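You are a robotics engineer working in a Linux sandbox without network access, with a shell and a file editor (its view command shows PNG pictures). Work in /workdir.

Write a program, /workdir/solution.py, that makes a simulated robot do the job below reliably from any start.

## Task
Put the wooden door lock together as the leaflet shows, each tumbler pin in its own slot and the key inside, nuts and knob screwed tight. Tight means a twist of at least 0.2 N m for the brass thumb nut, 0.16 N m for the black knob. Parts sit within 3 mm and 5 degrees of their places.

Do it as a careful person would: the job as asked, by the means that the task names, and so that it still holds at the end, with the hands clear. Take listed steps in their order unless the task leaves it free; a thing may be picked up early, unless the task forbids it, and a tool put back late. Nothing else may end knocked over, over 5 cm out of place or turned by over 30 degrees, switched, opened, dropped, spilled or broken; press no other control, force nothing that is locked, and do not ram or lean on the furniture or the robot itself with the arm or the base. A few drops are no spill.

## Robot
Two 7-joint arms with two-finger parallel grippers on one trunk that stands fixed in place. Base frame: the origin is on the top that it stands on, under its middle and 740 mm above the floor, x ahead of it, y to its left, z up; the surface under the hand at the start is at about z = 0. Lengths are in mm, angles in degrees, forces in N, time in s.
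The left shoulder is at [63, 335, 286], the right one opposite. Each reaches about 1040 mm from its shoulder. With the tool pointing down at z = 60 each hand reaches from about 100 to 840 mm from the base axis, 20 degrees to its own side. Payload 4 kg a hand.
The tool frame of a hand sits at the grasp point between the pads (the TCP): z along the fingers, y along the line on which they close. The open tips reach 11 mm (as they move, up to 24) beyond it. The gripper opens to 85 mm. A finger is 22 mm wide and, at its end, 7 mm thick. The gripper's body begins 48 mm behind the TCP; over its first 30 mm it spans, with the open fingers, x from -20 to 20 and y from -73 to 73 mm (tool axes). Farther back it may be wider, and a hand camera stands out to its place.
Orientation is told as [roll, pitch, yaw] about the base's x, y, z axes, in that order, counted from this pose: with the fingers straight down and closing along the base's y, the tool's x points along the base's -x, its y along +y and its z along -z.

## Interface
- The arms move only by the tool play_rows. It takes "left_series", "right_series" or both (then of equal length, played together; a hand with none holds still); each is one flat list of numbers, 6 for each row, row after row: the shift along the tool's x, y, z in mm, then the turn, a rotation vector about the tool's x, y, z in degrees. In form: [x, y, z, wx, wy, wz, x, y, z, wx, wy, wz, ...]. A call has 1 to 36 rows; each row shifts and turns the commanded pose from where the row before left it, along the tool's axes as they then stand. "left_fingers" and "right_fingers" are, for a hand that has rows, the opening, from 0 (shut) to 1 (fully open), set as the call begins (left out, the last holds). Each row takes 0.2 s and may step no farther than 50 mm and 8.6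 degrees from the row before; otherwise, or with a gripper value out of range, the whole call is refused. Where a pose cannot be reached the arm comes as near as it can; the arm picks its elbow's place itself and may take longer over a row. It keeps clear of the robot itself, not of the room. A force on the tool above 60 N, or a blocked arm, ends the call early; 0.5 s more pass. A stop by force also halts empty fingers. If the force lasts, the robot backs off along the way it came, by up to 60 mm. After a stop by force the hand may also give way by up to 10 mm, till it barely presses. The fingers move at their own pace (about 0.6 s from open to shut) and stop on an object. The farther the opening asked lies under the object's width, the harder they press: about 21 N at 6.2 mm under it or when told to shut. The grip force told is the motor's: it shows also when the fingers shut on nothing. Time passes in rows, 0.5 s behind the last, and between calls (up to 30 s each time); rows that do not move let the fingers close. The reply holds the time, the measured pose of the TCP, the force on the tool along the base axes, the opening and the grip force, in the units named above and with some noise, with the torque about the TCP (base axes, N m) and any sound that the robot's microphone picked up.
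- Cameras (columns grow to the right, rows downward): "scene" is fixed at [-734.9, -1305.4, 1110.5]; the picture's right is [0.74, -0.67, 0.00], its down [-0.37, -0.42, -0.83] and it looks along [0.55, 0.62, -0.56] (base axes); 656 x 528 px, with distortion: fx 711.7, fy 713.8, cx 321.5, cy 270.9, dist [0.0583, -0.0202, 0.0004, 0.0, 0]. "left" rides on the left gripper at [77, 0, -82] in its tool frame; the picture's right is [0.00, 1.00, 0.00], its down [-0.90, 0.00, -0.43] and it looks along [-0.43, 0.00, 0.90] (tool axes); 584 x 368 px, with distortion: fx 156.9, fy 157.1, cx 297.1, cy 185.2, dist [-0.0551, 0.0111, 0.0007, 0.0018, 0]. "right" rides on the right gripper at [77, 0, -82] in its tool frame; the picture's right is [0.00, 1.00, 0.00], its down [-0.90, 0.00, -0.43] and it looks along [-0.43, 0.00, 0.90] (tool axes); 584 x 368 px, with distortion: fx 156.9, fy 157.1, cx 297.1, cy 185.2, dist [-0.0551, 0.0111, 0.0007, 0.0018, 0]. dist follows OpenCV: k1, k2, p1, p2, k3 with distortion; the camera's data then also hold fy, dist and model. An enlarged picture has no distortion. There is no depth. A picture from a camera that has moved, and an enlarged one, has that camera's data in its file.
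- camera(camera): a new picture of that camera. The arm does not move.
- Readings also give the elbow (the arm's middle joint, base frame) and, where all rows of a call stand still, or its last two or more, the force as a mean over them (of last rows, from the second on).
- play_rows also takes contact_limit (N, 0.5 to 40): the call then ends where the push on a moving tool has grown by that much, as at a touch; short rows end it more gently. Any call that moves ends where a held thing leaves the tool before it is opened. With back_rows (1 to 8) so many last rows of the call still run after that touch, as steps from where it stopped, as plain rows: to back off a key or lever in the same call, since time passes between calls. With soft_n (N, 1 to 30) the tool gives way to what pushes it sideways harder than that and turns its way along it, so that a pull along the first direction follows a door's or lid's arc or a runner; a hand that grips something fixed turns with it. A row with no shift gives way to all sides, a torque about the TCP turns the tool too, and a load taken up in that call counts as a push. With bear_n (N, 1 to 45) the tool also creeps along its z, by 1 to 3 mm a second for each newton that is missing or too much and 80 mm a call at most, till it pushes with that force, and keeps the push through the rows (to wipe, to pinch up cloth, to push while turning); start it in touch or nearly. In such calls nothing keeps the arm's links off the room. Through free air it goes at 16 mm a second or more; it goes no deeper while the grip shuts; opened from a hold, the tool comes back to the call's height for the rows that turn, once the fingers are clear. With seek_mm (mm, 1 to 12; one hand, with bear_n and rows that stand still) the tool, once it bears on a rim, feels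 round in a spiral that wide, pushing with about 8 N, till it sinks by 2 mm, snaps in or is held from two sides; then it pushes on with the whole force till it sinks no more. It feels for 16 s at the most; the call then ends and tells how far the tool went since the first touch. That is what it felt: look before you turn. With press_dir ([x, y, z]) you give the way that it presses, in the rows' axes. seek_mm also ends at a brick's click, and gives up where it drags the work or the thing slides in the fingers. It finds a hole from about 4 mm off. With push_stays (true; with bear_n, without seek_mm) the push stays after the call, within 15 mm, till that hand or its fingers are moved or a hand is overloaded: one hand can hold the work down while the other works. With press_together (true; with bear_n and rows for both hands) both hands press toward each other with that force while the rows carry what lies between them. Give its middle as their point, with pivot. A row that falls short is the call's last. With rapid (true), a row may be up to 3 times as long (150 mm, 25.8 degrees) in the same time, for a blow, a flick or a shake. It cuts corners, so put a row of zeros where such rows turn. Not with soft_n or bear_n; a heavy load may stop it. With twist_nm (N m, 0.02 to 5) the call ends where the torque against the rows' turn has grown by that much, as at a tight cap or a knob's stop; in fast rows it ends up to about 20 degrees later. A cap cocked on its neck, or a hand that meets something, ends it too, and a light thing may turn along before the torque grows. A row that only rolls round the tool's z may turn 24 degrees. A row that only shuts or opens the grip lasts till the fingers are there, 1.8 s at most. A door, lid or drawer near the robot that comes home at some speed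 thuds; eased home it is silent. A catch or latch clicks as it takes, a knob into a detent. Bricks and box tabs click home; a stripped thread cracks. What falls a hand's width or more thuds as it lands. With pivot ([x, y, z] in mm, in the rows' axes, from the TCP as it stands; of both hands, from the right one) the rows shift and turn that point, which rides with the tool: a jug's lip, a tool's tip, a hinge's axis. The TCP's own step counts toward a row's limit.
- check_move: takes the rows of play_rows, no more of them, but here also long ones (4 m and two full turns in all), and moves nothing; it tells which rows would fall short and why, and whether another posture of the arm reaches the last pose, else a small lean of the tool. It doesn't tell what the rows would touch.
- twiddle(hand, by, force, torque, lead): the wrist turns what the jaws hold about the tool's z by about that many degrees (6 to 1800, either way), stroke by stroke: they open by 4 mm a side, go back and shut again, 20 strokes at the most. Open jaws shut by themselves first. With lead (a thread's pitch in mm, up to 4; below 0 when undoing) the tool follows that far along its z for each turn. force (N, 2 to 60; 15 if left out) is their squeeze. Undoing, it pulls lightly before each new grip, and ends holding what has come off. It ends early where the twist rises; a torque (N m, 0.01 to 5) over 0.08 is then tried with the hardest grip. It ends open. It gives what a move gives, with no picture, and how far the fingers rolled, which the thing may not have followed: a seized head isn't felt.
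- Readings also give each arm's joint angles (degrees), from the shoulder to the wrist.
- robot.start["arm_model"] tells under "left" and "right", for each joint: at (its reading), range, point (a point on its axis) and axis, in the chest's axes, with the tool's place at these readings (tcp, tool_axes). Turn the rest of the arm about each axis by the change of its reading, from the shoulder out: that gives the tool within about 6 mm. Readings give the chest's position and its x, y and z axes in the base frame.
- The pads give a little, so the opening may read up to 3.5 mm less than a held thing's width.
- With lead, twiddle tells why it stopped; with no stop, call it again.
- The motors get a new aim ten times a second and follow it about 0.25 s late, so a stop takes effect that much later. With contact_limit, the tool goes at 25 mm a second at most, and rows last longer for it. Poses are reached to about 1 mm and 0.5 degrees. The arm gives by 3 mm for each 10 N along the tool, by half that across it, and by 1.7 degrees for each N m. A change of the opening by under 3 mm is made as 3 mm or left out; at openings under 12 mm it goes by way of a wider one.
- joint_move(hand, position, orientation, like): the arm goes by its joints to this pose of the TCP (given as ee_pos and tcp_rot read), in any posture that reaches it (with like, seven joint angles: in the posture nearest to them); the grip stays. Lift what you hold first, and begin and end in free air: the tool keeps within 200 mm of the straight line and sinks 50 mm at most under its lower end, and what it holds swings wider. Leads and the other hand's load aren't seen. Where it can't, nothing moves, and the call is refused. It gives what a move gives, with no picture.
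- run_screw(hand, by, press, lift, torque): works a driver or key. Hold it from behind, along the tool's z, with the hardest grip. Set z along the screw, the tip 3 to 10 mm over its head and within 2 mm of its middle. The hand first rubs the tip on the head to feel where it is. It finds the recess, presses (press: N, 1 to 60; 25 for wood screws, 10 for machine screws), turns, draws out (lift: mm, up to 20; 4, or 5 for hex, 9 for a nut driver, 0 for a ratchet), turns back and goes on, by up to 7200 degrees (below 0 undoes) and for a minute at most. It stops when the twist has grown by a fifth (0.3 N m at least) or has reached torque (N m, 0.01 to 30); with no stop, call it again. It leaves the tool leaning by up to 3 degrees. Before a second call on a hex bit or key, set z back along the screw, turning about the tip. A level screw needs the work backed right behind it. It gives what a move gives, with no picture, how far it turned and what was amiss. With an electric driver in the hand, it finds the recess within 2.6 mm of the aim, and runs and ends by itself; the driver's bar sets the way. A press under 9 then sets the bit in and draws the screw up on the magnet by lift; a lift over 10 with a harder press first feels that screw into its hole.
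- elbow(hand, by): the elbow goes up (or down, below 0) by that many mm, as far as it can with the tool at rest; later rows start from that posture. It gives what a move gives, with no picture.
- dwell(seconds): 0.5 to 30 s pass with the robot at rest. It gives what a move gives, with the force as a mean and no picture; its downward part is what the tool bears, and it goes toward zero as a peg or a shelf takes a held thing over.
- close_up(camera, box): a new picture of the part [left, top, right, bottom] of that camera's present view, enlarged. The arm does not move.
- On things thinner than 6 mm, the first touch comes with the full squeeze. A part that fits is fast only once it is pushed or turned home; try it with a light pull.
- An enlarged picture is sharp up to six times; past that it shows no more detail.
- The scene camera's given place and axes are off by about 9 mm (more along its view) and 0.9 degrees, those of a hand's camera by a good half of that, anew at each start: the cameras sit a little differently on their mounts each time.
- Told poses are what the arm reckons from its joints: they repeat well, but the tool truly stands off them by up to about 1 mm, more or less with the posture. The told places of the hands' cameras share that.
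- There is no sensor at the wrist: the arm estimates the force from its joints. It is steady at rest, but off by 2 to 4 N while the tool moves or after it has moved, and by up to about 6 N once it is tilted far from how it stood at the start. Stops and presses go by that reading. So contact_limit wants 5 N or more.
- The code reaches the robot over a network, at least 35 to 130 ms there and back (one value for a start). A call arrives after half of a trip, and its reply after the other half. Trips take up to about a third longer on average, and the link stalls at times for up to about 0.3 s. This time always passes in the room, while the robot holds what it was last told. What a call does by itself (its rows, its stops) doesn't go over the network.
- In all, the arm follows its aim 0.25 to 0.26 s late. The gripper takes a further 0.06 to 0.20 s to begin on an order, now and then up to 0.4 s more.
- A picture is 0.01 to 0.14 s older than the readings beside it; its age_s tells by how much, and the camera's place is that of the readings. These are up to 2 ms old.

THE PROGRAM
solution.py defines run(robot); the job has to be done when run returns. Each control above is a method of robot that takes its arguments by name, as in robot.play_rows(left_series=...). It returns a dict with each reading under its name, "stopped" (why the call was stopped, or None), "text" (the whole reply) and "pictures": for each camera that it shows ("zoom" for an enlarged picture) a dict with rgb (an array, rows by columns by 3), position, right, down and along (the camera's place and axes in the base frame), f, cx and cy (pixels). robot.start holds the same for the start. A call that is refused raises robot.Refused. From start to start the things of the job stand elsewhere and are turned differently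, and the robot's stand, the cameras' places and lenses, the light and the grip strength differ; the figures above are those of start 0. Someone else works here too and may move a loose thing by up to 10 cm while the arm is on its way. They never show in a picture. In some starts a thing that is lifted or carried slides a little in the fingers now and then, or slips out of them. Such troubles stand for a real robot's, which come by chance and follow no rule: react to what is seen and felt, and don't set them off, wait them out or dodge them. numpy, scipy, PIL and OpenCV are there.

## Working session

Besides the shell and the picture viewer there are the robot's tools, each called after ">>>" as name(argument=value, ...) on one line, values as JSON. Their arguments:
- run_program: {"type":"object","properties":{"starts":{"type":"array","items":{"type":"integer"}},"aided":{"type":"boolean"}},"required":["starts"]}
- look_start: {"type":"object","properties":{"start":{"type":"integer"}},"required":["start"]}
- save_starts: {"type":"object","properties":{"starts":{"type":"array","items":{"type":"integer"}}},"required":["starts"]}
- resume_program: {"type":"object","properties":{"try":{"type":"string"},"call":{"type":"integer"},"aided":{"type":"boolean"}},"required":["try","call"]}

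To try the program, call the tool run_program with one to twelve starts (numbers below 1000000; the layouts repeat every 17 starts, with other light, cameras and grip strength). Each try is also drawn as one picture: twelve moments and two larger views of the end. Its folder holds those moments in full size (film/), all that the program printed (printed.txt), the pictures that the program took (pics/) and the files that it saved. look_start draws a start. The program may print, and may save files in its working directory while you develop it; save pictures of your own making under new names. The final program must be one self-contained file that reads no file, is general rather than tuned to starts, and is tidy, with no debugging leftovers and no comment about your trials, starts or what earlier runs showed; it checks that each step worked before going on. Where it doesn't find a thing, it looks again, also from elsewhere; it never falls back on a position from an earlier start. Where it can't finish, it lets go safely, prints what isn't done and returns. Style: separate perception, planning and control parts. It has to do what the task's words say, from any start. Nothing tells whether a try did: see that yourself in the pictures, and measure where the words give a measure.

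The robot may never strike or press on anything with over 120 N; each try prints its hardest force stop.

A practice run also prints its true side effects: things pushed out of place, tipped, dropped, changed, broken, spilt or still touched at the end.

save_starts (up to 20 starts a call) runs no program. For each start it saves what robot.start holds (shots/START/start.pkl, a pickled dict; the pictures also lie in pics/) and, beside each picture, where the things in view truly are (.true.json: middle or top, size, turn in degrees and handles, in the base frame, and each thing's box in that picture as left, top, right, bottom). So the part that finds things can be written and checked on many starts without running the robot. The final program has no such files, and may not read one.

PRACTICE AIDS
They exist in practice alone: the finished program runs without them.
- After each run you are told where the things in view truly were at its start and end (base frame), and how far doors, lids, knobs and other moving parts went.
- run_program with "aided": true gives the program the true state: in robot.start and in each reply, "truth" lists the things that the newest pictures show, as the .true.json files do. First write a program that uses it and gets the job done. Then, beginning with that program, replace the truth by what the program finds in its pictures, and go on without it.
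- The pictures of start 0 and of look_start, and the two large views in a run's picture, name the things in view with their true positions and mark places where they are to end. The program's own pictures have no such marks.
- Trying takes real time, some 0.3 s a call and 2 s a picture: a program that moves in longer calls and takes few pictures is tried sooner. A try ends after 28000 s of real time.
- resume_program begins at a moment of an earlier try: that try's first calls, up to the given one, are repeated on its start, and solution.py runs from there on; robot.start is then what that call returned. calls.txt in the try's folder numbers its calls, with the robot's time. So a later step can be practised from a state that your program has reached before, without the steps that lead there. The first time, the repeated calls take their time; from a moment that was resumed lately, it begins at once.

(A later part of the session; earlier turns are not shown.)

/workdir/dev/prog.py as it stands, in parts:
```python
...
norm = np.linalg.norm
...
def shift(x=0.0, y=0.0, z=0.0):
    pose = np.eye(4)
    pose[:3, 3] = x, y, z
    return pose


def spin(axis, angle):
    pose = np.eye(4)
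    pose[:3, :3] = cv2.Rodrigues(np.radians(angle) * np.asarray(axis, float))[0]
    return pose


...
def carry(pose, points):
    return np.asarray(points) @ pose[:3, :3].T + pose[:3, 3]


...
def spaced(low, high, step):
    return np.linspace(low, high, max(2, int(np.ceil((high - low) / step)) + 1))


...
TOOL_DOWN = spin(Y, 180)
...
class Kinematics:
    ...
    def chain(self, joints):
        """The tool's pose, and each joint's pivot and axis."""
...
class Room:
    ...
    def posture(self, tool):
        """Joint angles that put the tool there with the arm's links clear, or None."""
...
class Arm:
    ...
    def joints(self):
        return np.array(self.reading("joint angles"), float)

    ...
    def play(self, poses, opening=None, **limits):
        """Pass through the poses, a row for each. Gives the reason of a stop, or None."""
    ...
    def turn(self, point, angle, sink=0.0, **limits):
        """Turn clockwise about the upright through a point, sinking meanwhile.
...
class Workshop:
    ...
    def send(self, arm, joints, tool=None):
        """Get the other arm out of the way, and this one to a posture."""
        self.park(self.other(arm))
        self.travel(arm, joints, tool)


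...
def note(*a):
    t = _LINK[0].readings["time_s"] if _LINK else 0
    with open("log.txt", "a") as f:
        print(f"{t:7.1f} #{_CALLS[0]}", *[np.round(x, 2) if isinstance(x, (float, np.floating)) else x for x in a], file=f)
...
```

```bash
cd /workdir && sed -n 340,671p src/e_job.py
```

```text
        seen = sight_held(part.kind, picture.tool @ held, [picture], covers)
        note("held", part.kind.name, show(shift(0, 0, -18) @ inv(picture.tool) @ seen.pose @ inv(held) @ shift(0, 0, 18)), seen.support, arm.opening)  #DBG
        keep("held", [picture], kind=part.kind.name, guess=picture.tool @ held, pose=seen.pose)  #DBG
        if seen.support < LIKELY:
            raise Setback(f"the {part.kind.name} can't be made out in the hand")
        return inv(picture.tool) @ seen.pose

    def check_lock(self, arm, point, covers=()):
        """Where the lock stands as this arm reckons in its present posture, above all around a point."""
        shop = self.shop
        covers = [(part.kind.shape, part.pose) for part in shop.parts if part.seat] + list(covers)
        view = View(arm.camera, arm.tool, arm.opening)
        edges = carry(shop.lock, LOCK.edges_from(carry(inv(shop.lock), place_of(view.eye)))[0])
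        edges = edges[view.shows(edges, covers)]
        picture = arm.picture(np.r_[[point], edges[np.argsort(norm(edges - point, axis=1))[:250]]])
        frame = shift(*point) @ spin(Z, heading(shop.lock))
        seen = fit(LOCK, shop.lock, [picture], FIXED, (2.5, 1.5, 0.8, 0.5), covers, frame)
        note("lockfit", show(inv(shop.lock) @ seen.pose), seen.support)  #DBG
        keep("lockfit", [picture], guess=shop.lock, pose=seen.pose, covers=[(s.boxes, s.drums, p) for s, p in covers])  #DBG
        return seen.pose if seen.support > LIKELY else shop.lock

    def check_seated(self, arm, part, seat, lock):
        """Look at a part in a seat. Gives how far it is off, or None if it isn't seen there."""
        goal = lock @ seat.pose
        picture = arm.picture(surroundings(part.kind.shape, goal))
        seen = sight_seated(seat, goal, picture, self.shop.bodies(part))
        note("CHECK", part.kind.name, show(inv(goal) @ seen.pose), seen.support)  #DBG
        keep("check", [picture], kind=part.kind.name, guess=goal, pose=seen.pose)  #DBG
        return seat_error(part.kind, seen.pose, goal) if seen.support > LIKELY else None

    def review(self):
        """Look over the parts that are in and in sight. Those that are found elsewhere count as loose again."""
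        shop, middle = self.shop, carry(self.shop.lock, (0, 0, 45))
        self.take_stand(middle, 240)
        arm = self.arm
        view, lock, doubtful = View(arm.camera, arm.tool, arm.opening), self.check_lock(arm, middle), []
        for part in [part for part in shop.parts if part.seat]:
            if view.shows(carry(part.pose, part.kind.shape.core + 2 * Z), shop.bodies(part)).mean() > 0.15:
                error = self.check_seated(arm, part, part.seat, lock)
                doubtful += [part] * (error is None or not in_seat(error))
        for part in doubtful:
            seat, part.seat = part.seat, None
            self.hunt(part, place_of(part.pose), reach=60, distance=230)
            if part.pose is None or in_place(seat, part.pose, shop.lock):
                shop.put_in(part, seat)


class Handling:
    """One transfer of a part, from the hand's coming to its leaving."""

    def __init__(self, shop, scout, transfer):
        self.shop, self.scout, self.transfer = shop, scout, transfer
        self.arm, self.part, self.seat = shop.arms[transfer.side], transfer.part, transfer.seat
        self.held = None
        self.opening = transfer.pick.opening

    def carry_out(self):
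        if not self.take():
            return
        if self.transfer.put is None:
            self.leave_squared()
        elif not self.arm.holds(self.transfer.width):
            raise Setback(f"the fingers didn't close on the {self.part.kind.name}")
        elif self.seat is None:
            self.carry_over()
            self.set_down(self.transfer.put)
        elif on_stud(self.seat, self.part.pose, self.shop.lock):
            self.finish(self.shop.lock, again=True)
        else:
            self.carry_over()
            self.finish(self.insert())

    def take(self):
        """Close the fingers on the part. Tells whether it still lay as planned."""
        arm, part, pick = self.arm, self.part, self.transfer.pick
        on_part = inv(part.pose) @ pick.pose @ pick.hold
        planned = part.pose @ on_part
        self.shop.send(arm, pick.posture, above(planned, pick.rise))
        arm.set_fingers(pick.opening)
        self.scout.check_resting(arm, part)
        tool = part.pose @ self.unturned(on_part, planned)
        if not alike(tool, planned, 6, 6):
            return False
        arm.move(above(tool, min(LAST_STRETCH, pick.rise)))
        if arm.feel(tool):
            raise Setback(f"the fingers met something on their way to the {part.kind.name}")
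        seen = self.scout.glance(arm, part, part.pose)
        if seen.support < LIKELY or not alike(UPRIGHT, seat_error(part.kind, seen.pose, part.pose), 4, 5):
            raise Setback(f"the {part.kind.name} has been moved")
        arm.set_fingers(0)
        note("gripped", arm.opening, arm.reading("gripper_force"))  #DBG
        return True

    def leave_squared(self):
        """Let go of a part that the fingers have only turned into line, and see how it lies."""
        self.part.pose = self.transfer.pick.pose
        self.let_go(self.transfer.pick)
        self.scout.check_resting(self.arm, self.part)

    def unturned(self, on_part, planned):
        """The tool's pose on the part, for the turn of the part that is nearest to the plan."""
        turns = range(0, 360, 2) if self.part.kind.turns == ROUND else self.part.kind.turns
        return max((spin(Z, turn) @ on_part for turn in turns), key=lambda pose: np.trace(
            (inv(planned) @ self.part.pose @ pose)[:3, :3]))

    def load(self):
        """Points of the held part in the tool's frame, or None."""
        return None if self.held is None else carry(self.held, self.part.kind.shape.skin)

    def rise(self, height):
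        arm = self.arm
        arm.move(self.shop.room(arm, self.part).way_up(arm.aim, height, arm.opening, self.load()), 20)

    def carry_over(self):
        arm, pick = self.arm, self.transfer.pick
        self.held, self.part.pose = inv(pick.hold), None
        self.rise(pick.rise)
        self.held = self.scout.check_held(arm, self.part, self.held)
        inject(self)  #DBG
        self.bring(self.transfer.put)

    def bring(self, access):
        """Carry the part over the place where it is to go."""
        hover = lifted(access.pose @ inv(self.held), access.rise)
        self.shop.travel(self.arm, access.posture, hover, self.load())

    def let_go(self, access):
        arm, self.held, self.opening = self.arm, None, access.opening
        arm.move(lifted(arm.aim, max(0.0, arm.tool[2, 3] - arm.aim[2, 3])))
        arm.set_fingers(access.opening)
        hold = arm.aim
        arm.move(above(hold, 14), 5)
        if lean(hold @ spin(X, 90)) < 85:
            arm.move(above(hold, LAST_STRETCH), 5)
        arm.move(above(hold, access.rise), 20)

    def set_down(self, access):
        arm = self.arm
        self.held = self.scout.check_held(arm, self.part, self.held)
        tool = access.pose @ inv(self.held)
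        if arm.feel(lifted(tool, 5)) and arm.tool[2, 3] > tool[2, 3] + 7:
            raise Setback(f"something is in the way of the {self.part.kind.name}")
        arm.feel(lifted(tool, -2), 1.5)
        self.let_go(access)
        self.shop.note_place(self.part, fallen(self.part.kind, access.pose))
        self.scout.check_resting(arm, self.part)

    def insert(self):
        """Lower the held part into its seat, or onto its stud. Gives the lock's pose as this arm reckons."""
        arm, part, seat, scout = self.arm, self.part, self.seat, self.scout
        local = inv(self.shop.lock) @ self.transfer.put.pose
        depth = seat.rim - local[2, 3]

        def error():
            return inv(lock @ local) @ arm.tool @ self.held

        def is_in():
            return error()[2, 3] < (depth - 2.5 if seat.thread else 1.5) and lean(error()) < 3

        for nudge in ((0, 0), (0, 0), (0.6, 0.6), (-0.6, -0.6), (0.6, -0.6), (-0.6, 0.6)):
            for height in (depth + 4, depth + 3):
                self.held = scout.check_held(arm, part, self.held)
                point = place_of(arm.tool) * (1, 1, 0) + seat.rim * Z
                lock = scout.check_lock(arm, point, [(part.kind.shape, arm.tool @ self.held)])
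                tool = lock @ shift(*nudge) @ local @ inv(self.held)
                note("off", show(error()))  #DBG
                arm.move(lifted(tool, height), 15)
            touched = arm.feel(lifted(tool, 4), 2.5) or arm.feel(lifted(tool, -2), 1.5)
            note("down", touched, show(error()), arm.reading("wrist_force"))  #DBG
            if seat.thread and touched and not is_in():
                arm.seek()
            self.held = scout.check_held(arm, part, self.held, self.shop.bodies())
            note("seated", show(error()))  #DBG
            if is_in():
                return lock
            arm.move(lifted(arm.aim, depth + 12 - error()[2, 3]), 10)
        raise Setback(f"the {part.kind.name} doesn't go in")

    def screw(self, point):
        """Screw the part down to its seat at this point."""
        self.held, self.opening = None, self.transfer.put.opening
        twist = Screwing(self.arm, self.transfer, point, self.part.pose[2, 3] - point[2]).carry_out()
        verdict = "tight" if twist >= self.seat.thread.twist else "only as tight as the fingers get it"
        print(f"The {self.part.kind.name} is {verdict}: {twist:.2f} N m.")

    def finish(self, lock, again=False):
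        """Screw the part tight if it has a thread, let go of it and see that it sits.

        A screwed part that seems to stand a little high is left to be turned again, but only once."""
        part, seat = self.part, self.seat
        if seat.thread:
            part.pose = part.pose if self.held is None else self.arm.tool @ self.held
            lock = shift(*(place_of(part.pose) - place_of(lock @ seat.pose))[:2]) @ lock
            self.screw(place_of(lock @ seat.pose))
        self.let_go(self.transfer.put)
        part.pose = lock @ seat.pose
        error = self.scout.check_seated(self.arm, part, seat, lock)
        if error is None or not (seat.thread or in_seat(error)):
            raise Setback(f"the {part.kind.name} doesn't sit")
        if seat.thread and error[2, 3] > (2.6 if again else 1.2):
            part.pose = lifted(part.pose, error[2, 3])
        else:
            self.shop.put_in(part, seat)

    def back_out(self):
        """After a setback: put down what is still held, get the hand clear, and look for the part."""
        arm, part = self.arm, self.part
        if self.held is not None:
            arm.set_fingers(0)
            if arm.holds(self.transfer.width):
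                self.put_back()
        place = place_of(arm.tool if part.pose is None else part.pose)
        arm.set_fingers(max(self.opening, arm.opening))
        if arm.aim[2, 3] < 110:
            arm.move(above(arm.aim, 15), 5)
        self.rise(max(5.0, 125 - arm.aim[2, 3]))
        self.scout.recover(part, place)

    def put_back(self):
        """Set the part down where it came from or, failing that, right where the hand is."""
        arm = self.arm
        with contextlib.suppress(Setback):
            self.rise(np.clip(CLEAR_OF_STUDS - carry(arm.aim, self.load())[:, 2].min(), 1, 60))
            self.bring(self.transfer.pick)
        if arm.holds(self.transfer.width):
            arm.feel(lifted(arm.aim, -carry(arm.aim, self.load())[:, 2].min() - 2))
        self.held = None


class Job:
    """The leaflet's steps, one after another."""

    TRIES, DEAD_END = 20, 5
    REVIEWED_STEPS = (3, 4)

    def __init__(self, robot):
        self.shop = Workshop(robot)
        self.scout = Scout(self.shop)
        self.review_due = False

    def empty_seats(self):
        return [seat for seat in SEATS if not any(part.seat is seat for part in self.shop.parts)]

    def choose(self, parts, ways):
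        """The best transfer of any of the parts, by the first of the planner's ways that yields one. Or None."""
        shop, planners = self.shop, []
        joints = {side: arm.joints for side, arm in shop.arms.items()}
        for part in parts:
            rooms = {side: shop.room(arm, part) for side, arm in shop.arms.items()}
            seat = next(seat for seat in self.empty_seats() if seat.kind is part.kind)
            planners.append(Planner(rooms, joints, part, seat, shop.lock, shop.free_places))
        return next(filter(None, (cheapest(map(way, planners)) for way in ways)), None)

    def plan(self, seat):
        """The next transfer towards filling a seat, or None if the work has to be looked at anew."""
        shop, parts = self.shop, self.scout.find(seat)
        for part in parts:
            if in_place(seat, part.pose, shop.lock):
                return shop.put_in(part, seat)
        if in_the_way := shop.in_the_way(seat):
            parts, ways = in_the_way[:1], [Planner.relay, Planner.righting]
            parts[0].seat = None
        elif self.review_due:
            self.review_due = False
            return self.scout.review()
        elif threaded := [part for part in parts if on_stud(seat, part.pose, shop.lock)]:
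            parts, ways = threaded, [Planner.resumed]
        else:
            ways = [Planner.direct, Planner.relay, Planner.skewed, Planner.righting]
        transfer = self.choose(parts, ways) or self.choose(shop.neighbours(parts[0]), [Planner.righting])
        if transfer is None:
            shop.misses.clear()
            self.scout.recover(parts[0], place_of(parts[0].pose))
            raise Setback(f"no hand gets at the {parts[0].kind.name}")
        return transfer

    def advance(self, seat):
        transfer = self.plan(seat)
        if transfer:
            note("PLAN", transfer.part.kind.name, transfer.side, "relay" * (transfer.seat is None), "tilt", lean(transfer.pick.pose @ transfer.pick.hold), transfer.put and (round(lean(transfer.put.pose @ transfer.put.hold)), round(lean(transfer.put.pose)), transfer.put.opening, transfer.put.sweep), transfer.cost, transfer.pick.opening)  #DBG
            handling = Handling(self.shop, self.scout, transfer)
            try:
                handling.carry_out()
            except TROUBLES as setback:
                note("SETBACK", repr(setback), show(handling.arm.tool), handling.arm.opening)  #DBG
                print(f"Trying again: {setback}.")
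                save_state(self.shop, handling)  #DBG
                self.shop.misses.append(transfer.pick.pose @ transfer.pick.hold)
                self.review_due |= transfer.part.pose is None and not seat.thread and seat is not SEATS[0]
                handling.back_out()

    def prepare(self):
        self.scout.get_bearings()
        for arm in self.shop.arms.values():
            self.scout.calibrate(arm)
        self.scout.survey(first=True)

    def assemble(self):
        tries = Counter()
        while seats := self.empty_seats():
            seat = seats[0]
            tries[id(seat)] += 1
            if tries[id(seat)] > self.TRIES:
                raise Setback(f"the {seat.kind.name} won't go in its place")
            save_state(self.shop)  #DBG
            try:
                self.advance(seat)
                step_done = all(other.step > seat.step for other in self.empty_seats())
                self.review_due |= step_done and seat.step in self.REVIEWED_STEPS
            except TROUBLES as setback:
                tries[id(seat)] += self.DEAD_END
                note("SETBACK outer", repr(setback))  #DBG
                print(f"Trying again: {setback}.")

    def withdraw(self):
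        """Get both hands clear of the work."""
        for arm in self.shop.parks:
            with contextlib.suppress(Setback):
                self.shop.park(arm)


def run(robot):
    job = Job(robot)
    try:
        job.prepare()
        job.assemble()
        print("The lock is together.")
    except TROUBLES as setback:
        note("FAILED", repr(setback))  #DBG
        print(f"Given up: {setback}. Not in place: {', '.join(seat.kind.name for seat in job.empty_seats())}.")
    job.withdraw()
    note("MEMORY", __import__("resource").getrusage(0).ru_maxrss // 1024)  #DBG
```

```bash
cd /workdir && cat dev/mkresume.py dev/t_plan.py dev/t_chain.py dev/t_110.py dev/t_elbow.py dev/t_state.py; cat build.sh; ls runs/038_start107/st | head -50 | tr '\n' ' '; head -5 runs/042_start107/log.txt
```

```text
# usage: mkresume.py RUN STATE [file with extra code that may use job, shop, scout, handling]
import sys,base64,subprocess,textwrap
subprocess.run('/workdir/build.sh')
blob=base64.b64encode(open(f'/workdir/runs/{sys.argv[1]}/st/{sys.argv[2]}.pkl','rb').read()).decode()
body=open(sys.argv[3]).read() if len(sys.argv)>3 else 'if handling: handling.back_out()\njob.assemble()\njob.withdraw()\n'
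open('/workdir/solution.py','w').write(open('/workdir/dev/prog.py').read()+f'''

def run(robot):
    import base64
    job, handling = load_state(robot, pickle.loads(base64.b64decode("{blob}")))
    shop, scout = job.shop, job.scout
'''+textwrap.indent(body,'    '))
from common import *
import prog
prog.note=lambda *a:None
NAME={'notched sliding bar':'bar','toothed wooden key':'key','lock front board':'front board','brass thumb nut':'nut','black knob':'knob',**{c+' tumbler pin':c+' pin' for c in PINS}}
LOCKS={0:(345,-240,-90),7:(345,-240,-90),11:(345,-240,-90),15:(345,260,-90),16:(296,-140,-90),4:(490,-5,0),1:(590,-5,0),5:(590,-5,0),6:(590,-5,0),8:(590,-5,0),13:(345,-190,-90)}
class R: pass
def make(s):
    r=R(); r.start=pickle.load(open(f'/workdir/shots/{s}/start.pkl','rb')); job=Job(r); shop=job.shop
    x,y,a=LOCKS.get(s,(345,-140,-90)); shop.lock=shift(x,y)@spin(Z,a)
    for t in truth(s):
        if t['name']=='lock leaflet' and norm(np.array(t['centre'][:2])-(x,y))<420: shop.leaflet=tpose(t)@shift(0,-96,0)@LEAFLET_LEAN
        if t['name'] in NAME:
            p=next(p for p in shop.parts if p.kind.name==NAME[t['name']] and p.pose is None); shop.note_place(p,tpose(t))
    for arm in shop.arms.values():
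        shop.parks[arm]=shop.room(arm,parked=False).parking(carry(shop.lock,LOCK.corners))
    for arm in shop.arms.values():
        shop.link.readings[arm.side+'_joint angles']=shop.parks[arm]
    return job
def describe(T):
    skew=abs(wrap(2*(heading(T.pick.pose)-heading(T.part.pose))))/2 if T.part.kind.turns!=ROUND else 0
    tilt=lean(T.pick.pose@T.pick.hold)
    return f"{T.part.kind.name[:3]}:{T.side[0]}"+(f"t{tilt:.0f}" if tilt>1 else '')+(f"SKEW{skew:.0f}" if skew>1 else '')+('>' if T.seat is None else '')+('' if T.put is None else f"{sum(T.put.sweep)}" if T.put.sweep else '')+(f"(o{T.pick.opening-T.width:.0f})" if T.pick.opening-T.width<19 else '')+(f"(r{T.put.opening-T.width:.0f})" if T.put and T.put.opening-T.width<9 else '')
if __name__=='__main__':
  for s in map(int,sys.argv[1:]):
    job=make(s); out=[]; t0=time.time()
    for seat in SEATS:
        for k in range(3):
            try: T=job.plan(seat)
            except Setback as e: out.append(f'!!{e}'); break
            except Exception as e: out.append(f'!!{type(e).__name__}'); break
            out.append(describe(T))
            T.part.pose=(T.put or T.pick).pose
            if T.seat: T.part.seat=seat; break
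    print(s,f'{time.time()-t0:.0f}s',' '.join(out),flush=True)
from t_state import *
def route(shop,arm,a,b,opening,load):
    t0=time.time(); w=next(Router(shop.room(arm),a,b,opening,load).ways(),None)
    return f"way {w and len(w)} top {w and max(arm.kinematics.forward(j)[2,3] for j in w):.0f} {time.time()-t0:.0f}s" if w else 'NO WAY'
def chain(job):
    shop=job.shop; seat=job.empty_seats()[0]; job.scout.recover=lambda *a:None
    for _ in range(6):
        t0=time.time(); T=job.plan(seat)
        if T is None: break
        arm=shop.arms[T.side]; t1=time.time()
        r1=route(shop,arm,arm.joints,T.pick.posture,85,None); pose,T.part.pose=T.part.pose,None
        r2=route(shop,arm,T.pick.posture,T.put.posture,T.width,carry(inv(T.pick.hold),T.part.kind.shape.skin)) if T.put else ''
        print(f"  {T.part.kind.name} {T.side[0]} t{lean(T.pick.pose@T.pick.hold):.0f}>{lean(T.put.pose@T.put.hold) if T.put else -1:.0f} w{T.width:.0f}+{T.pick.opening-T.width:.0f} L{np.degrees(np.arccos(np.clip((T.put or T.pick).pose[2,2],-1,1))):.0f} c{T.cost:.0f}|",place_of((T.put or T.pick).pose).round(),(T.put or T.pick).posture.round(),round(t1-t0),r1,'|',r2,flush=True)
        if T.seat: break
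        shop.link.readings[T.side+'_joint angles']=(T.put or T.pick).posture
        shop.note_place(T.part,fallen(T.part.kind,(T.put or T.pick).pose))
if __name__=='__main__':
    for run,st in zip(sys.argv[1::2],sys.argv[2::2]):
        print(run,st); chain(load(run,st)[0])
from common import *
class Dummy:
    class Refused(Exception): pass
d=pickle.load(open(sys.argv[1],'rb'))
job,_=load_state(Dummy(),d); shop=job.shop
seat=job.empty_seats()[0]; part=next(p for p in shop.loose() if p.kind is seat.kind)
print(show(part.pose))
joints={side:arm.joints for side,arm in shop.arms.items()}
rooms={side:shop.room(arm,part) for side,arm in shop.arms.items()}
P=Planner(rooms,joints,part,seat,shop.lock,shop.free_places)
pl=P.places(0); print(len(pl),'places'); 
for p in pl[:60]: print(show(p), round(clearance(carry(p,part.kind.shape.skin),shop.covers(part),70,-np.inf)))
print('taking',[(g.side,round(g.cost,1)) for g in P.grasps if P.taking(g)])
print('seating',[(g.side,round(g.cost,1)) for g in P.grasps if P.seating(g)])
for way in (Planner.direct,Planner.relay,Planner.skewed,Planner.righting):
    t0=time.time(); T=way(P); print(way.__name__, T and (T.side,T.cost,T.put and show(T.put.pose)), round(time.time()-t0,1))
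from t_state import *
import os,re
rows=[]
for run in sorted(glob.glob('/workdir/runs/03[4-8]*')):
    if not os.path.exists(run+'/log.txt'): continue
    plans=[(int(l.split()[1][1:]),l) for l in open(run+'/log.txt') if ' PLAN ' in l]
    for f in sorted(glob.glob(run+'/st/*.pkl')):
        n=int(os.path.basename(f)[:4]); prev=[l for c,l in plans if c<n]
        if not prev or not re.search('PLAN (nut|knob)',prev[-1]) or 'relay' in prev[-1] or f.endswith('h.pkl'): continue
        job,_=load(os.path.basename(run),os.path.basename(f)[:-4]); shop=job.shop
        w=prev[-1].split(); arm=shop.arms[w[4]]; K=arm.kinematics
        e=K.chain(arm.joints)[1][3]; wr=carry(arm.tool,-K.HAND*Z); way=(wr-K.shoulder)/norm(wr-K.shoulder)
        up=Z-way*way[2]; up/=norm(up); r=e-K.shoulder; r-=way*(r@way)
        sw=np.degrees(np.arctan2(np.cross(up,r)@way,up@r))
        rows.append((abs(sw),os.path.basename(run),n,w[3],w[4],w[6],round(sw),round(norm(r)),e.round(),round(clearance(K.body(arm.joints)[4:-3],shop.fixtures()+TRUNK,400,-1e3)-46),arm.joints.round()))
rows.sort(key=lambda r:-r[0])
print(len(rows))
for r in rows[:45]: print(*r[1:])
from t_plan import *
def load(run,st):
    r=R(); r.Refused=Exception
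    return load_state(r,pickle.load(open(f'/workdir/runs/{run}/st/{st}.pkl','rb')))
if __name__=='__main__':
    job,_=load('021_start40','0563'); shop=job.shop
    true=shift(481,308)@spin(Z,1)@shift(0,-96,0)@LEAFLET_LEAN
    print('leaflet',show(inv(true)@shop.leaflet))
    T=job.plan(job.empty_seats()[0]); arm=shop.arms[T.side]; K=arm.kinematics
    print(describe(T),T.pick.posture,T.put.posture,show(T.pick.pose@T.pick.hold))
    def report(start,way,opening,load):
        for a,b in zip([start]+way,way):
            print('leg',a,b)
            for j in np.linspace(a,b,9):
                tool=K.forward(j); body=K.body(j); d=LEAFLET.distance(carry(inv(true),body[:-3]))
                print('  ',place_of(tool).round(),'hand',round(LEAFLET.distance(carry(inv(true)@tool,hand_skin(opening))).min()),'link',d.argmin(),round(d.min()-46))
    w=next(Router(shop.room(arm,parked=False),arm.joints,T.pick.posture,36).ways()); report(arm.joints,w,36,None)
    T.part.pose=None
    w=next(Router(shop.room(arm,parked=False),T.pick.posture,T.put.posture,26).ways()); report(T.pick.posture,w,26,None)
#!/bin/bash
# dev build keeps the lines marked DBG; "final" strips them; "fault P" is a dev build that drops parts on purpose
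cd /workdir
cat src/[a-z]_*.py src/ZZ_debug.py > dev/prog.py
cat src/[a-z]_*.py | grep -v '#DBG' > dev/final.py
if [ "$1" = final ]; then cp dev/final.py solution.py; elif [ "$1" = dev ]; then cp dev/prog.py solution.py
elif [ "$1" = fault ]; then sed "s/^FAULTS = 0.0/FAULTS = $2/" dev/prog.py > solution.py; fi
0041.pkl 0066.pkl 0091.pkl 0117.pkl 0142.pkl 0167.pkl 0175.pkl 0201.pkl 0210.pkl 0235.pkl 0417.pkl 0568.pkl 0575h.pkl 0581.pkl 0587h.pkl 0593.pkl 0859.pkl 1130.pkl 1205h.pkl 1247.pkl 1265.pkl  1288.6 #860 START sw -3 [41. 46. -2. 67.  1. 67. -2.] [0.15 -0.13 0.00 | 0.10 0.20 0.10] [0.0, -0.02, -0.01] [0.2, 0.2, 0.3]
 1291.0 #861   fwd sw -61 [ 16.  63. -69.  65.  56.  84.  86.] [-0.60 -0.11 0.10 | 0.10 0.10 -0.10] [-0.15, -0.09, -0.01] [-0.2, 0.6, 0.4]
 1292.2 #862     -48 sw -31 [ 25.  51. -37.  66.  30.  72.  52.] [-0.13 -0.06 0.10 | -0.10 0.10 -0.20] [-0.23, -0.31, 0.04] [-1.7, 0.6, 0.5]
 1293.5 #863     -48 sw -4 [40. 46. -2. 66.  2. 68. 21.] [0.32 0.27 -0.50 | -0.20 -0.10 -0.00] [-0.01, 0.02, -0.13] [0.4, -0.3, 1.3]
 1294.7 #864     -48 sw 23 [ 57.  48.  32.  68. -25.  71. -10.] [-0.32 -0.01 0.40 | -0.30 -0.10 -0.30] [-0.04, -0.08, 0.02] [0.0, -0.8, 1.2]
```

```bash
cd /workdir && cat src/ZZ_debug.py; tail -30 solution.py
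```

```text
import pickle, time, os, sys
np.set_printoptions(suppress=True, precision=2, linewidth=200)
_LINK = []
def note(*a):
    t = _LINK[0].readings["time_s"] if _LINK else 0
    with open("log.txt", "a") as f:
        print(f"{t:7.1f} #{_CALLS[0]}", *[np.round(x, 2) if isinstance(x, (float, np.floating)) else x for x in a], file=f)
def pack(p):
    return dict(rgb=p.rgb, f=p.lens.focal[0], cx=p.lens.centre[0], cy=p.lens.centre[1], tool=p.tool, mount=p.camera.mount, opening=p.opening)
def unpack(d):
    cam = Camera.__new__(Camera); cam.mount = d["mount"]; cam.told_mount = d["mount"]; cam.lens = Lens(d)
    e = d["tool"] @ d["mount"]
    return Picture(dict(d, position=e[:3, 3], right=e[:3, 0], down=e[:3, 1], along=e[:3, 2]), cam, d["tool"][:3, 3], d.get("opening", 85))
_N = [0]
def keep(name, pictures, **more):
    _N[0] += 1
    os.makedirs("k", exist_ok=True)
    pickle.dump(dict(more, pictures=[pack(p) for p in pictures], truth=_LINK[0].readings.get("truth")), open(f"k/{_N[0]:03d}_{name}.pkl", "wb"))
    note("kept", f"{_N[0]:03d}_{name}")
def show(pose):
    t = to_twist(pose)
    return "[%.2f %.2f %.2f | %.2f %.2f %.2f]" % tuple(t)

_CALLS = [0]
def heard(control, reply):
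    _CALLS[0] += 1
    for line in reply.get("text", "").split("\n"):
        if any(w in line.lower() for w in ("sound", "heard", "thud", "click", "crack")):
            note("  HEARD", line)

def save_state(shop, handling=None):
    os.makedirs("st", exist_ok=True)
    start = {k: v for k, v in shop.link.robot.start.items() if k != "pictures"}
    start["pictures"] = {s: dict(shop.link.robot.start["pictures"][s], rgb=np.zeros((368, 584, 0), np.uint8)) for s in shop.arms}
    d = dict(start=start, readings={k: v for k, v in shop.link.readings.items() if k != "pictures"}, lock=shop.lock, leaflet=shop.leaflet, bench=shop.bench, parks={a.side: j for a, j in shop.parks.items()},
             mounts={s: a.camera.mount for s, a in shop.arms.items()}, aims={s: a.aim for s, a in shop.arms.items()},
             parts=[(p.pose, next((i for i, s in enumerate(SEATS) if s is p.seat), None)) for p in shop.parts], calls=_CALLS[0])
    if handling:
        T = handling.transfer
        d["handling"] = (T.side, shop.parts.index(T.part), T.width, tuple(T.pick), tuple(T.put), next((i for i, s in enumerate(SEATS) if s is T.seat), None), handling.held, handling.opening)
    pickle.dump(d, open(f"st/{_CALLS[0]:04d}{'h' if handling else ''}.pkl", "wb"))

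def load_state(robot, d):
    class Proxy:
        start = d["start"]
        def __getattr__(self, name): return getattr(robot, name)
    job = Job(Proxy()); shop = job.shop
    shop.link.readings.update(d["readings"]); _CALLS[0] = d["calls"]
    shop.lock, shop.leaflet, shop.bench = d["lock"], d["leaflet"], d["bench"]
    for s, a in shop.arms.items():
        shop.parks[a], a.camera.mount, a.aim = d["parks"][s], d["mounts"][s], d["aims"][s]
    for p, (pose, i) in zip(shop.parts, d["parts"]):
        p.pose, p.seat = pose, None if i is None else SEATS[i]
    handling = None
    if "handling" in d:
        side, k, width, pick, put, i, held, opening = d["handling"]
        handling = Handling(shop, job.scout, Transfer(0, side, shop.parts[k], width, Access(*pick), Access(*put), None if i is None else SEATS[i]))
        handling.held, handling.opening = held, opening
    return job, handling

FAULTS = 0.0
_RNG = np.random.default_rng()
_DROPS = Counter()
def inject(h):
    """Practice only: let the part fall somewhere along its way."""
    name = h.part.kind.name
    if h.seat is None or _DROPS[name] >= (2 if name == "nut" else 1) or _RNG.random() > FAULTS:
        return
    _DROPS[name] += 1
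    arm, put = h.arm, h.transfer.put
    router = Router(h.shop.room(arm, parked=False), arm.joints, put.posture, arm.opening, h.load())
    way = [arm.joints] + next(router.ways())
    at = _RNG.uniform(0.35, 1.0) * (len(way) - 1); i = min(int(at), len(way) - 2)
    for stop in way[1:i + 1] + [way[i] + (at - i) * (way[i + 1] - way[i])]:
        arm.swing_to(stop)
    tilted = lifted(arm.aim, _RNG.uniform(5, 40)) @ spin(_RNG.normal(size=3) * (1, 1, 0), 9.0 if h.part.kind.shape.radius < 60 else 3.0)
    if router.room.hand_clearance(tilted, 60, h.load()) > 8 and arm.kinematics.stretch(tilted) < 700:
        arm.move(tilted)
    arm.set_fingers(min(85, h.transfer.width + 8)); arm.set_fingers(0)
    raise Setback("INJECTED drop")

def true_of(kind, place):
    word = {"front board": "front board", "bar": "sliding bar", "key": "key", "nut": "nut", "knob": "knob"}.get(kind.name, kind.name.replace(" pin", " tumbler"))
    T = [t for t in _LINK[0].readings.get("truth") or [] if word in t["name"]]
    T = sorted(T, key=lambda t: norm(np.array(t["centre"][:2]) - place[:2]))[:1]
    return [{k: v for k, v in t.items() if k not in ("name", "box", "size", "handles", "boxes")} for t in T]

def true_yaw(s):
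    if "truth" not in _LINK[0].robot.start: return ""
    T = [t for t in _LINK[0].call("camera", camera=s.arm.side).get("truth") or [] if ("nut" in t["name"] or "knob" in t["name"]) and norm(np.array(t["centre"][:2]) - s.point[:2]) < 6]
    return "true yaw %s z %s" % (T[0]["yaw"], T[0]["centre"][2]) if T else "unseen"
    shop, scout = job.shop, job.scout
    def swivel(arm):
        K = arm.kinematics
        e = K.chain(arm.joints)[1][3]; wr = carry(arm.tool, -K.HAND * Z); way = (wr - K.shoulder) / norm(wr - K.shoulder)
        up = Z - way * way[2]; up /= norm(up); r = e - K.shoulder; r -= way * (r @ way)
        return round(np.degrees(np.arctan2(np.cross(up, r) @ way, up @ r)))
    def say(tag, arm):
        note(tag, "sw", swivel(arm), arm.joints.round(), show(inv(arm.aim) @ arm.tool), arm.reading("ft_torque"), arm.reading("wrist_force"))
    arm = shop.arms["left"]
    for point in ((502, -64, 150), (400, 100, 150)):
        point = np.array(point, float)
        room = shop.room(arm)
        tool = min((shift(*point) @ spin(Z, yaw) @ TOOL_DOWN for yaw in range(0, 360, 10)), key=lambda t: abs(room.posture(t)[6]) if room.posture(t) is not None else 999)
        shop.send(arm, room.posture(tool), tool)
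        say("START", arm)
        arm.turn(point, 120); say("  fwd", arm)
        for k in range(3):
            for _ in range(5):
                arm.turn(point, -48); say("    -48", arm)
            for _ in range(5):
                arm.turn(point, 48); say("    +48", arm)
            if abs(swivel(arm)) > 45: break
        for k in range(3):
            arm.turn(point, -240); say("  back", arm)
            r = shop.link.call("elbow", hand="left", by=300); say("  ELBOW", arm); note(r["stopped"], [l for l in r["text"].split("\n") if ":" not in l[:22]])
            arm.turn(point, 240); say("  fwd", arm)
        for k in range(2):
            arm.turn(point, -240); say("  back", arm)
            arm.turn(point, 240); say("  fwd", arm)
            r = shop.link.call("elbow", hand="left", by=300); say("  ELBOW", arm)
```

```bash
cd /workdir && cat > dev/body_el2.py <<'EOF'
def swivel(arm):
    K = arm.kinematics
    e = K.chain(arm.joints)[1][3]; wr = carry(arm.tool, -K.HAND * Z); way = (wr - K.shoulder) / norm(wr - K.shoulder)
    up = Z - way * way[2]; up /= norm(up); r = e - K.shoulder; r -= way * (r @ way)
    return round(np.degrees(np.arctan2(np.cross(up, r) @ way, up @ r)))
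def say(tag, arm):
    note(tag, "sw", swivel(arm), arm.joints.round())
arm = shop.arms["left"]
def roll(angle, step):
    start = arm.aim
    arm.play([start @ spin(Z, angle * k) for k in spaced(0, 1, step / abs(angle))[1:]])
for point in ((502, -64, 150), (400, 100, 150)):
    point = np.array(point, float)
    room = shop.room(arm)
    tool = min((shift(*point) @ spin(Z, yaw) @ TOOL_DOWN for yaw in range(0, 360, 10)), key=lambda t: abs(room.posture(t)[6]) if room.posture(t) is not None else 999)
    for step in (23.9, 16, 12, 8, 4):
        shop.send(arm, room.posture(tool), tool)
        say(f"START {step}", arm)
        roll(120, step); say("  fwd", arm)
        for k in range(2):
            roll(-240, step); say("  back", arm)
            roll(240, step); say("  fwd", arm)
for point in ((502, -64, 170), (400, 100, 170)):
  for tilt in (25, 35):
    point = np.array(point, float)
    options = [t for yaw in range(0, 360, 10) if room.posture(t := shift(*point) @ spin(Z, yaw) @ TOOL_DOWN @ spin(Y, tilt)) is not None]
    tool = min(options, key=lambda t: abs(room.posture(t)[6]))
    shop.send(arm, room.posture(tool), tool)
    say(f"TILT {tilt}", arm)
    for angle in (24, 24, -24, -24, -24, -24, 24, 24, 24, 24):
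        arm.turn(point, angle); say(f"  {angle}", arm)
EOF
python dev/mkresume.py 038_start107 0859 dev/body_el2.py; grep -n "PLAN\|blocked" runs/038_start107/log.txt | head -40
```

```text
26:  111.5 #41 PLAN bar right  tilt 0.0 (0, 0, 40, None) 2.26 50
50:  168.0 #66 PLAN red pin right  tilt 0.0 (0, 0, 20, None) 8.1 34
74:  204.1 #91 PLAN cream pin left  tilt 0.0 (0, 0, 18, None) 6.63 34
98:  241.8 #117 PLAN black pin left  tilt 0.0 (0, 0, 18, None) 5.51 34
122:  274.0 #142 PLAN yellow pin left  tilt 0.0 (0, 0, 18, None) 6.35 34
158:  306.8 #175 PLAN key right  tilt 0.0 (0, 0, 44, None) 9.65 40
196:  351.4 #210 PLAN front board right  tilt 35.0 (35, 0, 36, None) 16.93 46
220:  381.0 #235 PLAN nut left  tilt 0.0 (0, 0, np.float64(35.5), [120, 120]) 18.08 45.5
278:  630.7 #417 PLAN nut right  tilt 0.0 (0, 0, np.float64(35.5), [120, 120]) 18.71 45.5
333:  862.2 #568 PLAN nut left  tilt 0.0 (0, 0, np.float64(35.5), [120, 120]) 20.85 45.5
342:  899.3 #581 PLAN nut left  tilt 0.0 (0, 0, np.float64(35.5), [120, 120]) 19.36 45.5
351:  926.4 #593 PLAN nut left  tilt 12.0 (12, 0, np.float64(35.5), [120, 108]) 23.65 45.5
429: 1284.5 #859 PLAN nut left  tilt 35.0 (35, 0, np.float64(35.5), [120, 120]) 28.22 45.5
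452: 1307.9 #878   play left stopped in row 12 (left hand): the arm was blocked (upper arm on something outside); the commanded pose is now the measured one [-4.6, 1.1, -5.2] [0.01, 0.06, 0.17] 26.1
460: 1364.3 #931   play left stopped in row 29 (left hand): the arm was blocked (upper arm on something outside); the commanded pose is now the measured one [-4.2, 3.1, -2.0] [0.03, -0.24, -0.24] 24.1
466: 1396.4 #954   play left stopped in row 29 (left hand): the arm was blocked (upper arm on something outside); the commanded pose is now the measured one [-1.2, 1.2, 1.3] [-0.2, -0.16, -0.06] 24.1
470: 1425.7 #975   play left stopped in row 29 (left hand): the arm was blocked (upper arm on something outside); the commanded pose is now the measured one [-4.4, 1.5, 0.7] [-0.25, -0.18, -0.09] 24.1
488: 1529.0 #1047   play left stopped in row 29 (left hand): the arm was blocked (upper arm on something outside); the commanded pose is now the measured one [-2.2, -1.3, 0.4] [-0.2, 0.04, -0.13] 24.1
508: 1635.3 #1130 PLAN knob right  tilt 12.0 (12, 0, np.float64(38.0), [60, 72]) 37.56 48.0
652: 1873.0 #1247 PLAN knob right relay tilt 18.16 (25, 0, np.float64(38.0), None) 43.95 48.0
664: 1899.8 #1265 PLAN knob right  tilt 12.0 (12, 0, np.float64(38.0), [60, 72]) 34.61 48.0
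```

>>> resume_program(try="038_start107", call=859)

```text
start 107: the program ran to its end; ended at 1711 s after 114 calls; force stops 0; side effects: none; picture: runs/043_start107/film.png
truly, at the start (base frame, mm): notched sliding bar middle [149.0, 89.0, 18.0], turned 90.0 degrees; red tumbler pin middle [299.0, 38.0, 12.0], turned -176.0 degrees; cream tumbler pin middle [222.0, -42.0, 12.0], turned -23.0 degrees; black tumbler pin middle [384.0, -185.0, 12.0], turned 50.0 degrees; yellow tumbler pin middle [296.0, 134.0, 12.0], turned -24.0 degrees; toothed wooden key middle [379.0, 18.0, 6.0], turned 98.0 degrees; lock front board middle [926.0, -122.0, 15.0], turned -6.0 degrees; brass thumb nut middle [625.0, 109.0, 7.0], turned -5.0 degrees; brass thumb nut middle [896.0, 213.0, 7.0], turned -31.0 degrees; brass thumb nut middle [559.0, 143.0, 7.0], turned -67.0 degrees; brass thumb nut middle [638.0, -153.0, 7.0], turned 159.0 degrees; black knob middle [-12.0, 122.0, 16.0], turned 67.0 degrees; lock leaflet middle [558.0, 312.0, 133.0], turned -2.0 degrees
truly, at the end (base frame, mm): notched sliding bar middle [605.0, -35.0, 42.0], turned 0.0 degrees; toothed wooden key middle [541.0, 8.0, 42.0], turned 0.0 degrees; lock front board middle [590.0, -5.0, 64.0], turned 0.0 degrees; brass thumb nut middle [678.0, 54.0, 68.0], turned 30.0 degrees; brass thumb nut middle [896.0, 213.0, 7.0], turned -31.0 degrees; brass thumb nut middle [502.0, 54.0, 69.0], turned -97.0 degrees; brass thumb nut middle [678.0, -64.0, 69.0], turned 149.0 degrees; black knob middle [-12.0, 122.0, 16.0], turned 67.0 degrees; lock leaflet middle [558.0, 312.0, 133.0], turned -2.0 degrees
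```

```bash
cd /workdir && cat runs/043_start107/log.txt
```

```text
 1288.6 #860 START 23.9 sw -3 [41. 46. -2. 67.  1. 68. -2.]
 1290.8 #861   fwd sw -61 [ 16.  63. -69.  65.  57.  84.  86.]
 1294.8 #862   back sw 48 [ 68.  56.  60.  68. -47.  80. -93.]
 1298.8 #863   fwd sw -56 [ 16.  61. -65.  66.  53.  82.  88.]
 1302.8 #864   back sw 53 [ 69.  58.  66.  68. -51.  82. -91.]
 1307.5 #865   fwd sw -50 [ 18.  58. -59.  66.  48.  79.  90.]
 1312.9 #866 START 16 sw -3 [41. 46. -2. 67.  1. 68. -2.]
 1315.5 #867   fwd sw -40 [ 21.  54. -48.  66.  39.  75.  94.]
 1319.6 #868   back sw 46 [ 67.  55.  59.  68. -46.  79. -93.]
 1323.6 #869   fwd sw -50 [ 18.  58. -59.  65.  48.  80.  90.]
 1328.2 #870   back sw 51 [ 68.  57.  64.  68. -50.  82. -91.]
 1332.9 #871   fwd sw -52 [ 18.  59. -60.  66.  49.  80.  89.]
 1338.3 #872 START 12 sw -3 [41. 46. -1. 67.  1. 68. -2.]
 1340.8 #873   fwd sw -25 [ 28.  49. -30.  66.  24.  70. 103.]
 1345.5 #874   back sw 19 [  55.   47.   27.   68.  -21.   70. -108.]
 1350.0 #875   fwd sw -24 [ 28.  49. -29.  66.  23.  70. 104.]
 1354.6 #876   back sw 20 [  55.   47.   28.   68.  -22.   70. -108.]
 1359.1 #877   fwd sw -25 [ 28.  49. -30.  66.  24.  70. 103.]
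 1365.2 #878 START 8 sw -2 [41. 46. -1. 66.  0. 68. -2.]
 1368.7 #879   fwd sw -25 [ 28.  49. -30.  66.  23.  70. 104.]
 1375.3 #880   back sw 19 [  55.   47.   28.   68.  -22.   70. -107.]
 1381.8 #881   fwd sw -25 [ 28.  49. -30.  66.  24.  70. 103.]
 1388.4 #882   back sw 19 [  55.   47.   27.   68.  -21.   70. -108.]
 1395.0 #883   fwd sw -25 [ 28.  49. -30.  66.  23.  70. 104.]
 1401.0 #884 START 4 sw -3 [41. 46. -2. 67.  1. 68. -2.]
 1407.6 #885   fwd sw -25 [ 28.  49. -30.  66.  24.  70. 103.]
 1420.7 #887   back sw 19 [  54.   47.   27.   68.  -21.   70. -108.]
 1433.8 #889   fwd sw -25 [ 28.  49. -30.  66.  24.  70. 103.]
 1446.9 #891   back sw 19 [  55.   47.   28.   68.  -21.   70. -108.]
 1460.0 #893   fwd sw -24 [ 28.  49. -30.  66.  24.  70. 103.]
 1466.2 #894 START 23.9 sw -1 [ 34.  25.   1. 107.  -0.  49.  -4.]
 1468.3 #895   fwd sw -62 [-11.  56. -84. 105.  58.  76.  62.]
 1472.5 #896   back sw 68 [ 83.  58.  93. 109. -58.  83. -65.]
 1476.7 #897   fwd sw -62 [-11.  56. -84. 105.  58.  76.  62.]
 1480.1 #898   back sw 69 [ 84.  58.  94. 109. -59.  83. -66.]
 1483.5 #899   fwd sw -63 [-11.  56. -84. 105.  58.  76.  62.]
 1488.9 #901 START 16 sw -2 [ 33.  25.  -1. 107.   0.  48.  -4.]
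 1491.2 #902   fwd sw -31 [ -2.  35. -53. 106.  34.  56.  84.]
 1495.8 #903   back sw 34 [ 76.  36.  63. 109. -38.  59. -86.]
 1499.6 #904   fwd sw -43 [ -8.  43. -67. 106.  44.  63.  74.]
 1503.3 #905   back sw 47 [ 81.  44.  76. 109. -47.  67. -77.]
 1507.0 #906   fwd sw -45 [ -8.  44. -68. 106.  46.  64.  73.]
 1511.7 #907 START 12 sw -2 [ 32.  25.  -2. 107.   1.  49.  -4.]
 1514.2 #908   fwd sw -17 [ 11.  28. -32. 106.  19.  50.  98.]
 1518.8 #909   back sw 13 [  56.   26.   30.  108.  -17.   50. -108.]
 1523.3 #910   fwd sw -17 [ 11.  28. -32. 106.  19.  51.  98.]
 1527.9 #911   back sw 13 [  56.   26.   30.  108.  -17.   50. -107.]
 1532.4 #912   fwd sw -17 [ 12.  28. -32. 106.  19.  51.  98.]
 1538.3 #913 START 8 sw -2 [ 33.  25.  -1. 107.   0.  48.  -4.]
 1541.9 #914   fwd sw -17 [ 11.  29. -33. 106.  20.  51.  97.]
 1548.4 #915   back sw 12 [  55.   26.   29.  108.  -16.   50. -108.]
 1555.0 #916   fwd sw -17 [ 11.  29. -33. 106.  20.  51.  97.]
 1561.6 #917   back sw 13 [  55.   26.   30.  108.  -16.   50. -107.]
 1568.1 #918   fwd sw -17 [ 11.  28. -32. 106.  19.  50.  98.]
 1574.0 #919 START 4 sw -2 [ 32.  25.  -2. 107.   1.  48.  -5.]
 1580.6 #920   fwd sw -17 [ 11.  28. -32. 106.  19.  51.  98.]
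 1593.7 #922   back sw 13 [  56.   26.   30.  108.  -17.   50. -107.]
 1606.8 #924   fwd sw -17 [ 11.  29. -32. 106.  19.  51.  97.]
 1620.1 #926   back sw 13 [  56.   26.   30.  108.  -16.   51. -108.]
 1633.2 #928   fwd sw -17 [ 11.  28. -32. 106.  19.  51.  98.]
 1639.1 #929 TILT 25 sw -2 [42. 31. -1. 98.  3. 26. -4.]
 1640.3 #930   24 sw -14 [ 22.  34. -21.  95.   1.  30.  26.]
 1642.2 #931   24 sw -24 [ 11.  41. -34.  86.   3.  42.  51.]
 1643.5 #932   -24 sw -14 [ 22.  34. -22.  95.   1.  30.  26.]
 1644.7 #933   -24 sw -2 [41. 31. -1. 98.  3. 26. -5.]
 1645.8 #934   -24 sw 9 [ 60.  33.  18.  95.   5.  32. -35.]
 1647.9 #935   -24 sw 18 [ 71.  39.  30.  87.   3.  44. -59.]
 1649.1 #936   24 sw 9 [ 60.  33.  18.  95.   5.  31. -35.]
 1650.2 #937   24 sw -2 [42. 31. -1. 98.  4. 26. -5.]
 1651.4 #938   24 sw -14 [ 22.  34. -22.  95.   2.  30.  25.]
 1653.3 #939   24 sw -24 [ 11.  41. -34.  87.   3.  42.  51.]
 1657.4 #940 TILT 35 sw 0 [ 44.  29.   2. 109.   5.   8.  -7.]
 1658.7 #941   24 sw -23 [  8.  36. -37. 104.  16.  15.  16.]
 1659.9 #942   24 sw -42 [ -6.  50. -57.  93.  21.  33.  42.]
 1661.0 #943   -24 sw -23 [  7.  36. -38. 104.  16.  14.  16.]
 1662.2 #944   -24 sw -1 [ 42.  29.   0. 109.  11.   7. -12.]
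 1664.2 #945   -24 sw 17 [ 74.  34.  33. 105.   5.  16. -38.]
 1665.3 #946   -24 sw 31 [ 86.  43.  47.  94.  -1.  34. -60.]
 1666.5 #947   24 sw 17 [ 74.  34.  33. 105.   4.  15. -38.]
 1667.6 #948   24 sw -1 [ 42.  29.   0. 109.  10.   7. -11.]
 1668.8 #949   24 sw -23 [  8.  36. -37. 104.  16.  14.  17.]
 1670.0 #950   24 sw -42 [ -6.  50. -57.  93.  21.  33.  42.]
 1674.3 #952 TILT 25 sw -1 [ 34.  12.  -1. 130.  10.  13. -15.]
 1675.6 #953   24 sw -14 [ -9.  18. -42. 127.   5.  16.  21.]
 1677.5 #954   24 sw -27 [-24.  28. -57. 121.   9.  27.  44.]
 1678.8 #955   -24 sw -14 [ -9.  18. -41. 127.   5.  16.  21.]
 1680.1 #956   -24 sw -2 [ 34.  12.  -2. 130.  13.  14. -18.]
 1681.3 #957   -24 sw 8 [ 73.  15.  33. 128.  20.  20. -54.]
 1683.2 #958   -24 sw 15 [ 82.  22.  41. 120.  15.  32. -75.]
 1684.4 #959   24 sw 8 [ 72.  15.  32. 128.  20.  20. -54.]
 1685.7 #960   24 sw -1 [ 36.  12.   1. 130.   9.  13. -14.]
 1687.1 #961   24 sw -14 [ -9.  18. -41. 127.   4.  16.  22.]
 1689.0 #962   24 sw -27 [-25.  29. -58. 121.  10.  27.  43.]
 1692.5 #963 TILT 35 sw -1 [ 37.  11.  -0. 140. -33.  -7.  27.]
 1694.2 #964   24 sw -20 [-23.  22. -53. 136.   5.  -0.  26.]
 1695.3 #965   24 sw -40 [-38.  39. -70. 126.  23.  19.  38.]
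 1696.6 #966   -24 sw -20 [-23.  22. -53. 136.  12.  -0.  19.]
 1698.8 #967   -24 sw -1 [ 39.  11.   2. 140. -34.  -7.  28.]
 1701.1 #968   -24 sw 38 [110.  33.  82. 136. -70.  16.  32.]
 1704.2 #969   -24 sw 48 [111.  44.  81. 125. -29.  28. -36.]
 1705.4 #970   24 sw 26 [104.  25.  68. 136. -22.   6. -17.]
 1706.9 #971   24 sw 4 [ 56.  11.  22. 140.  11.  -6. -17.]
 1708.8 #972   24 sw -20 [-22.  21. -53. 136.  60.   0. -30.]
 1710.9 #973   play left stopped in row 3 (left hand): the arm was blocked (upper arm on something outside); the commanded pose is now the measured one [0.0, 0.0, 2.2] [-0.03, 0.04, 0.0] 36.0
 1710.9 #973   24 sw -42 [-38.  39. -75. 130.  55.  17.  -4.]
```

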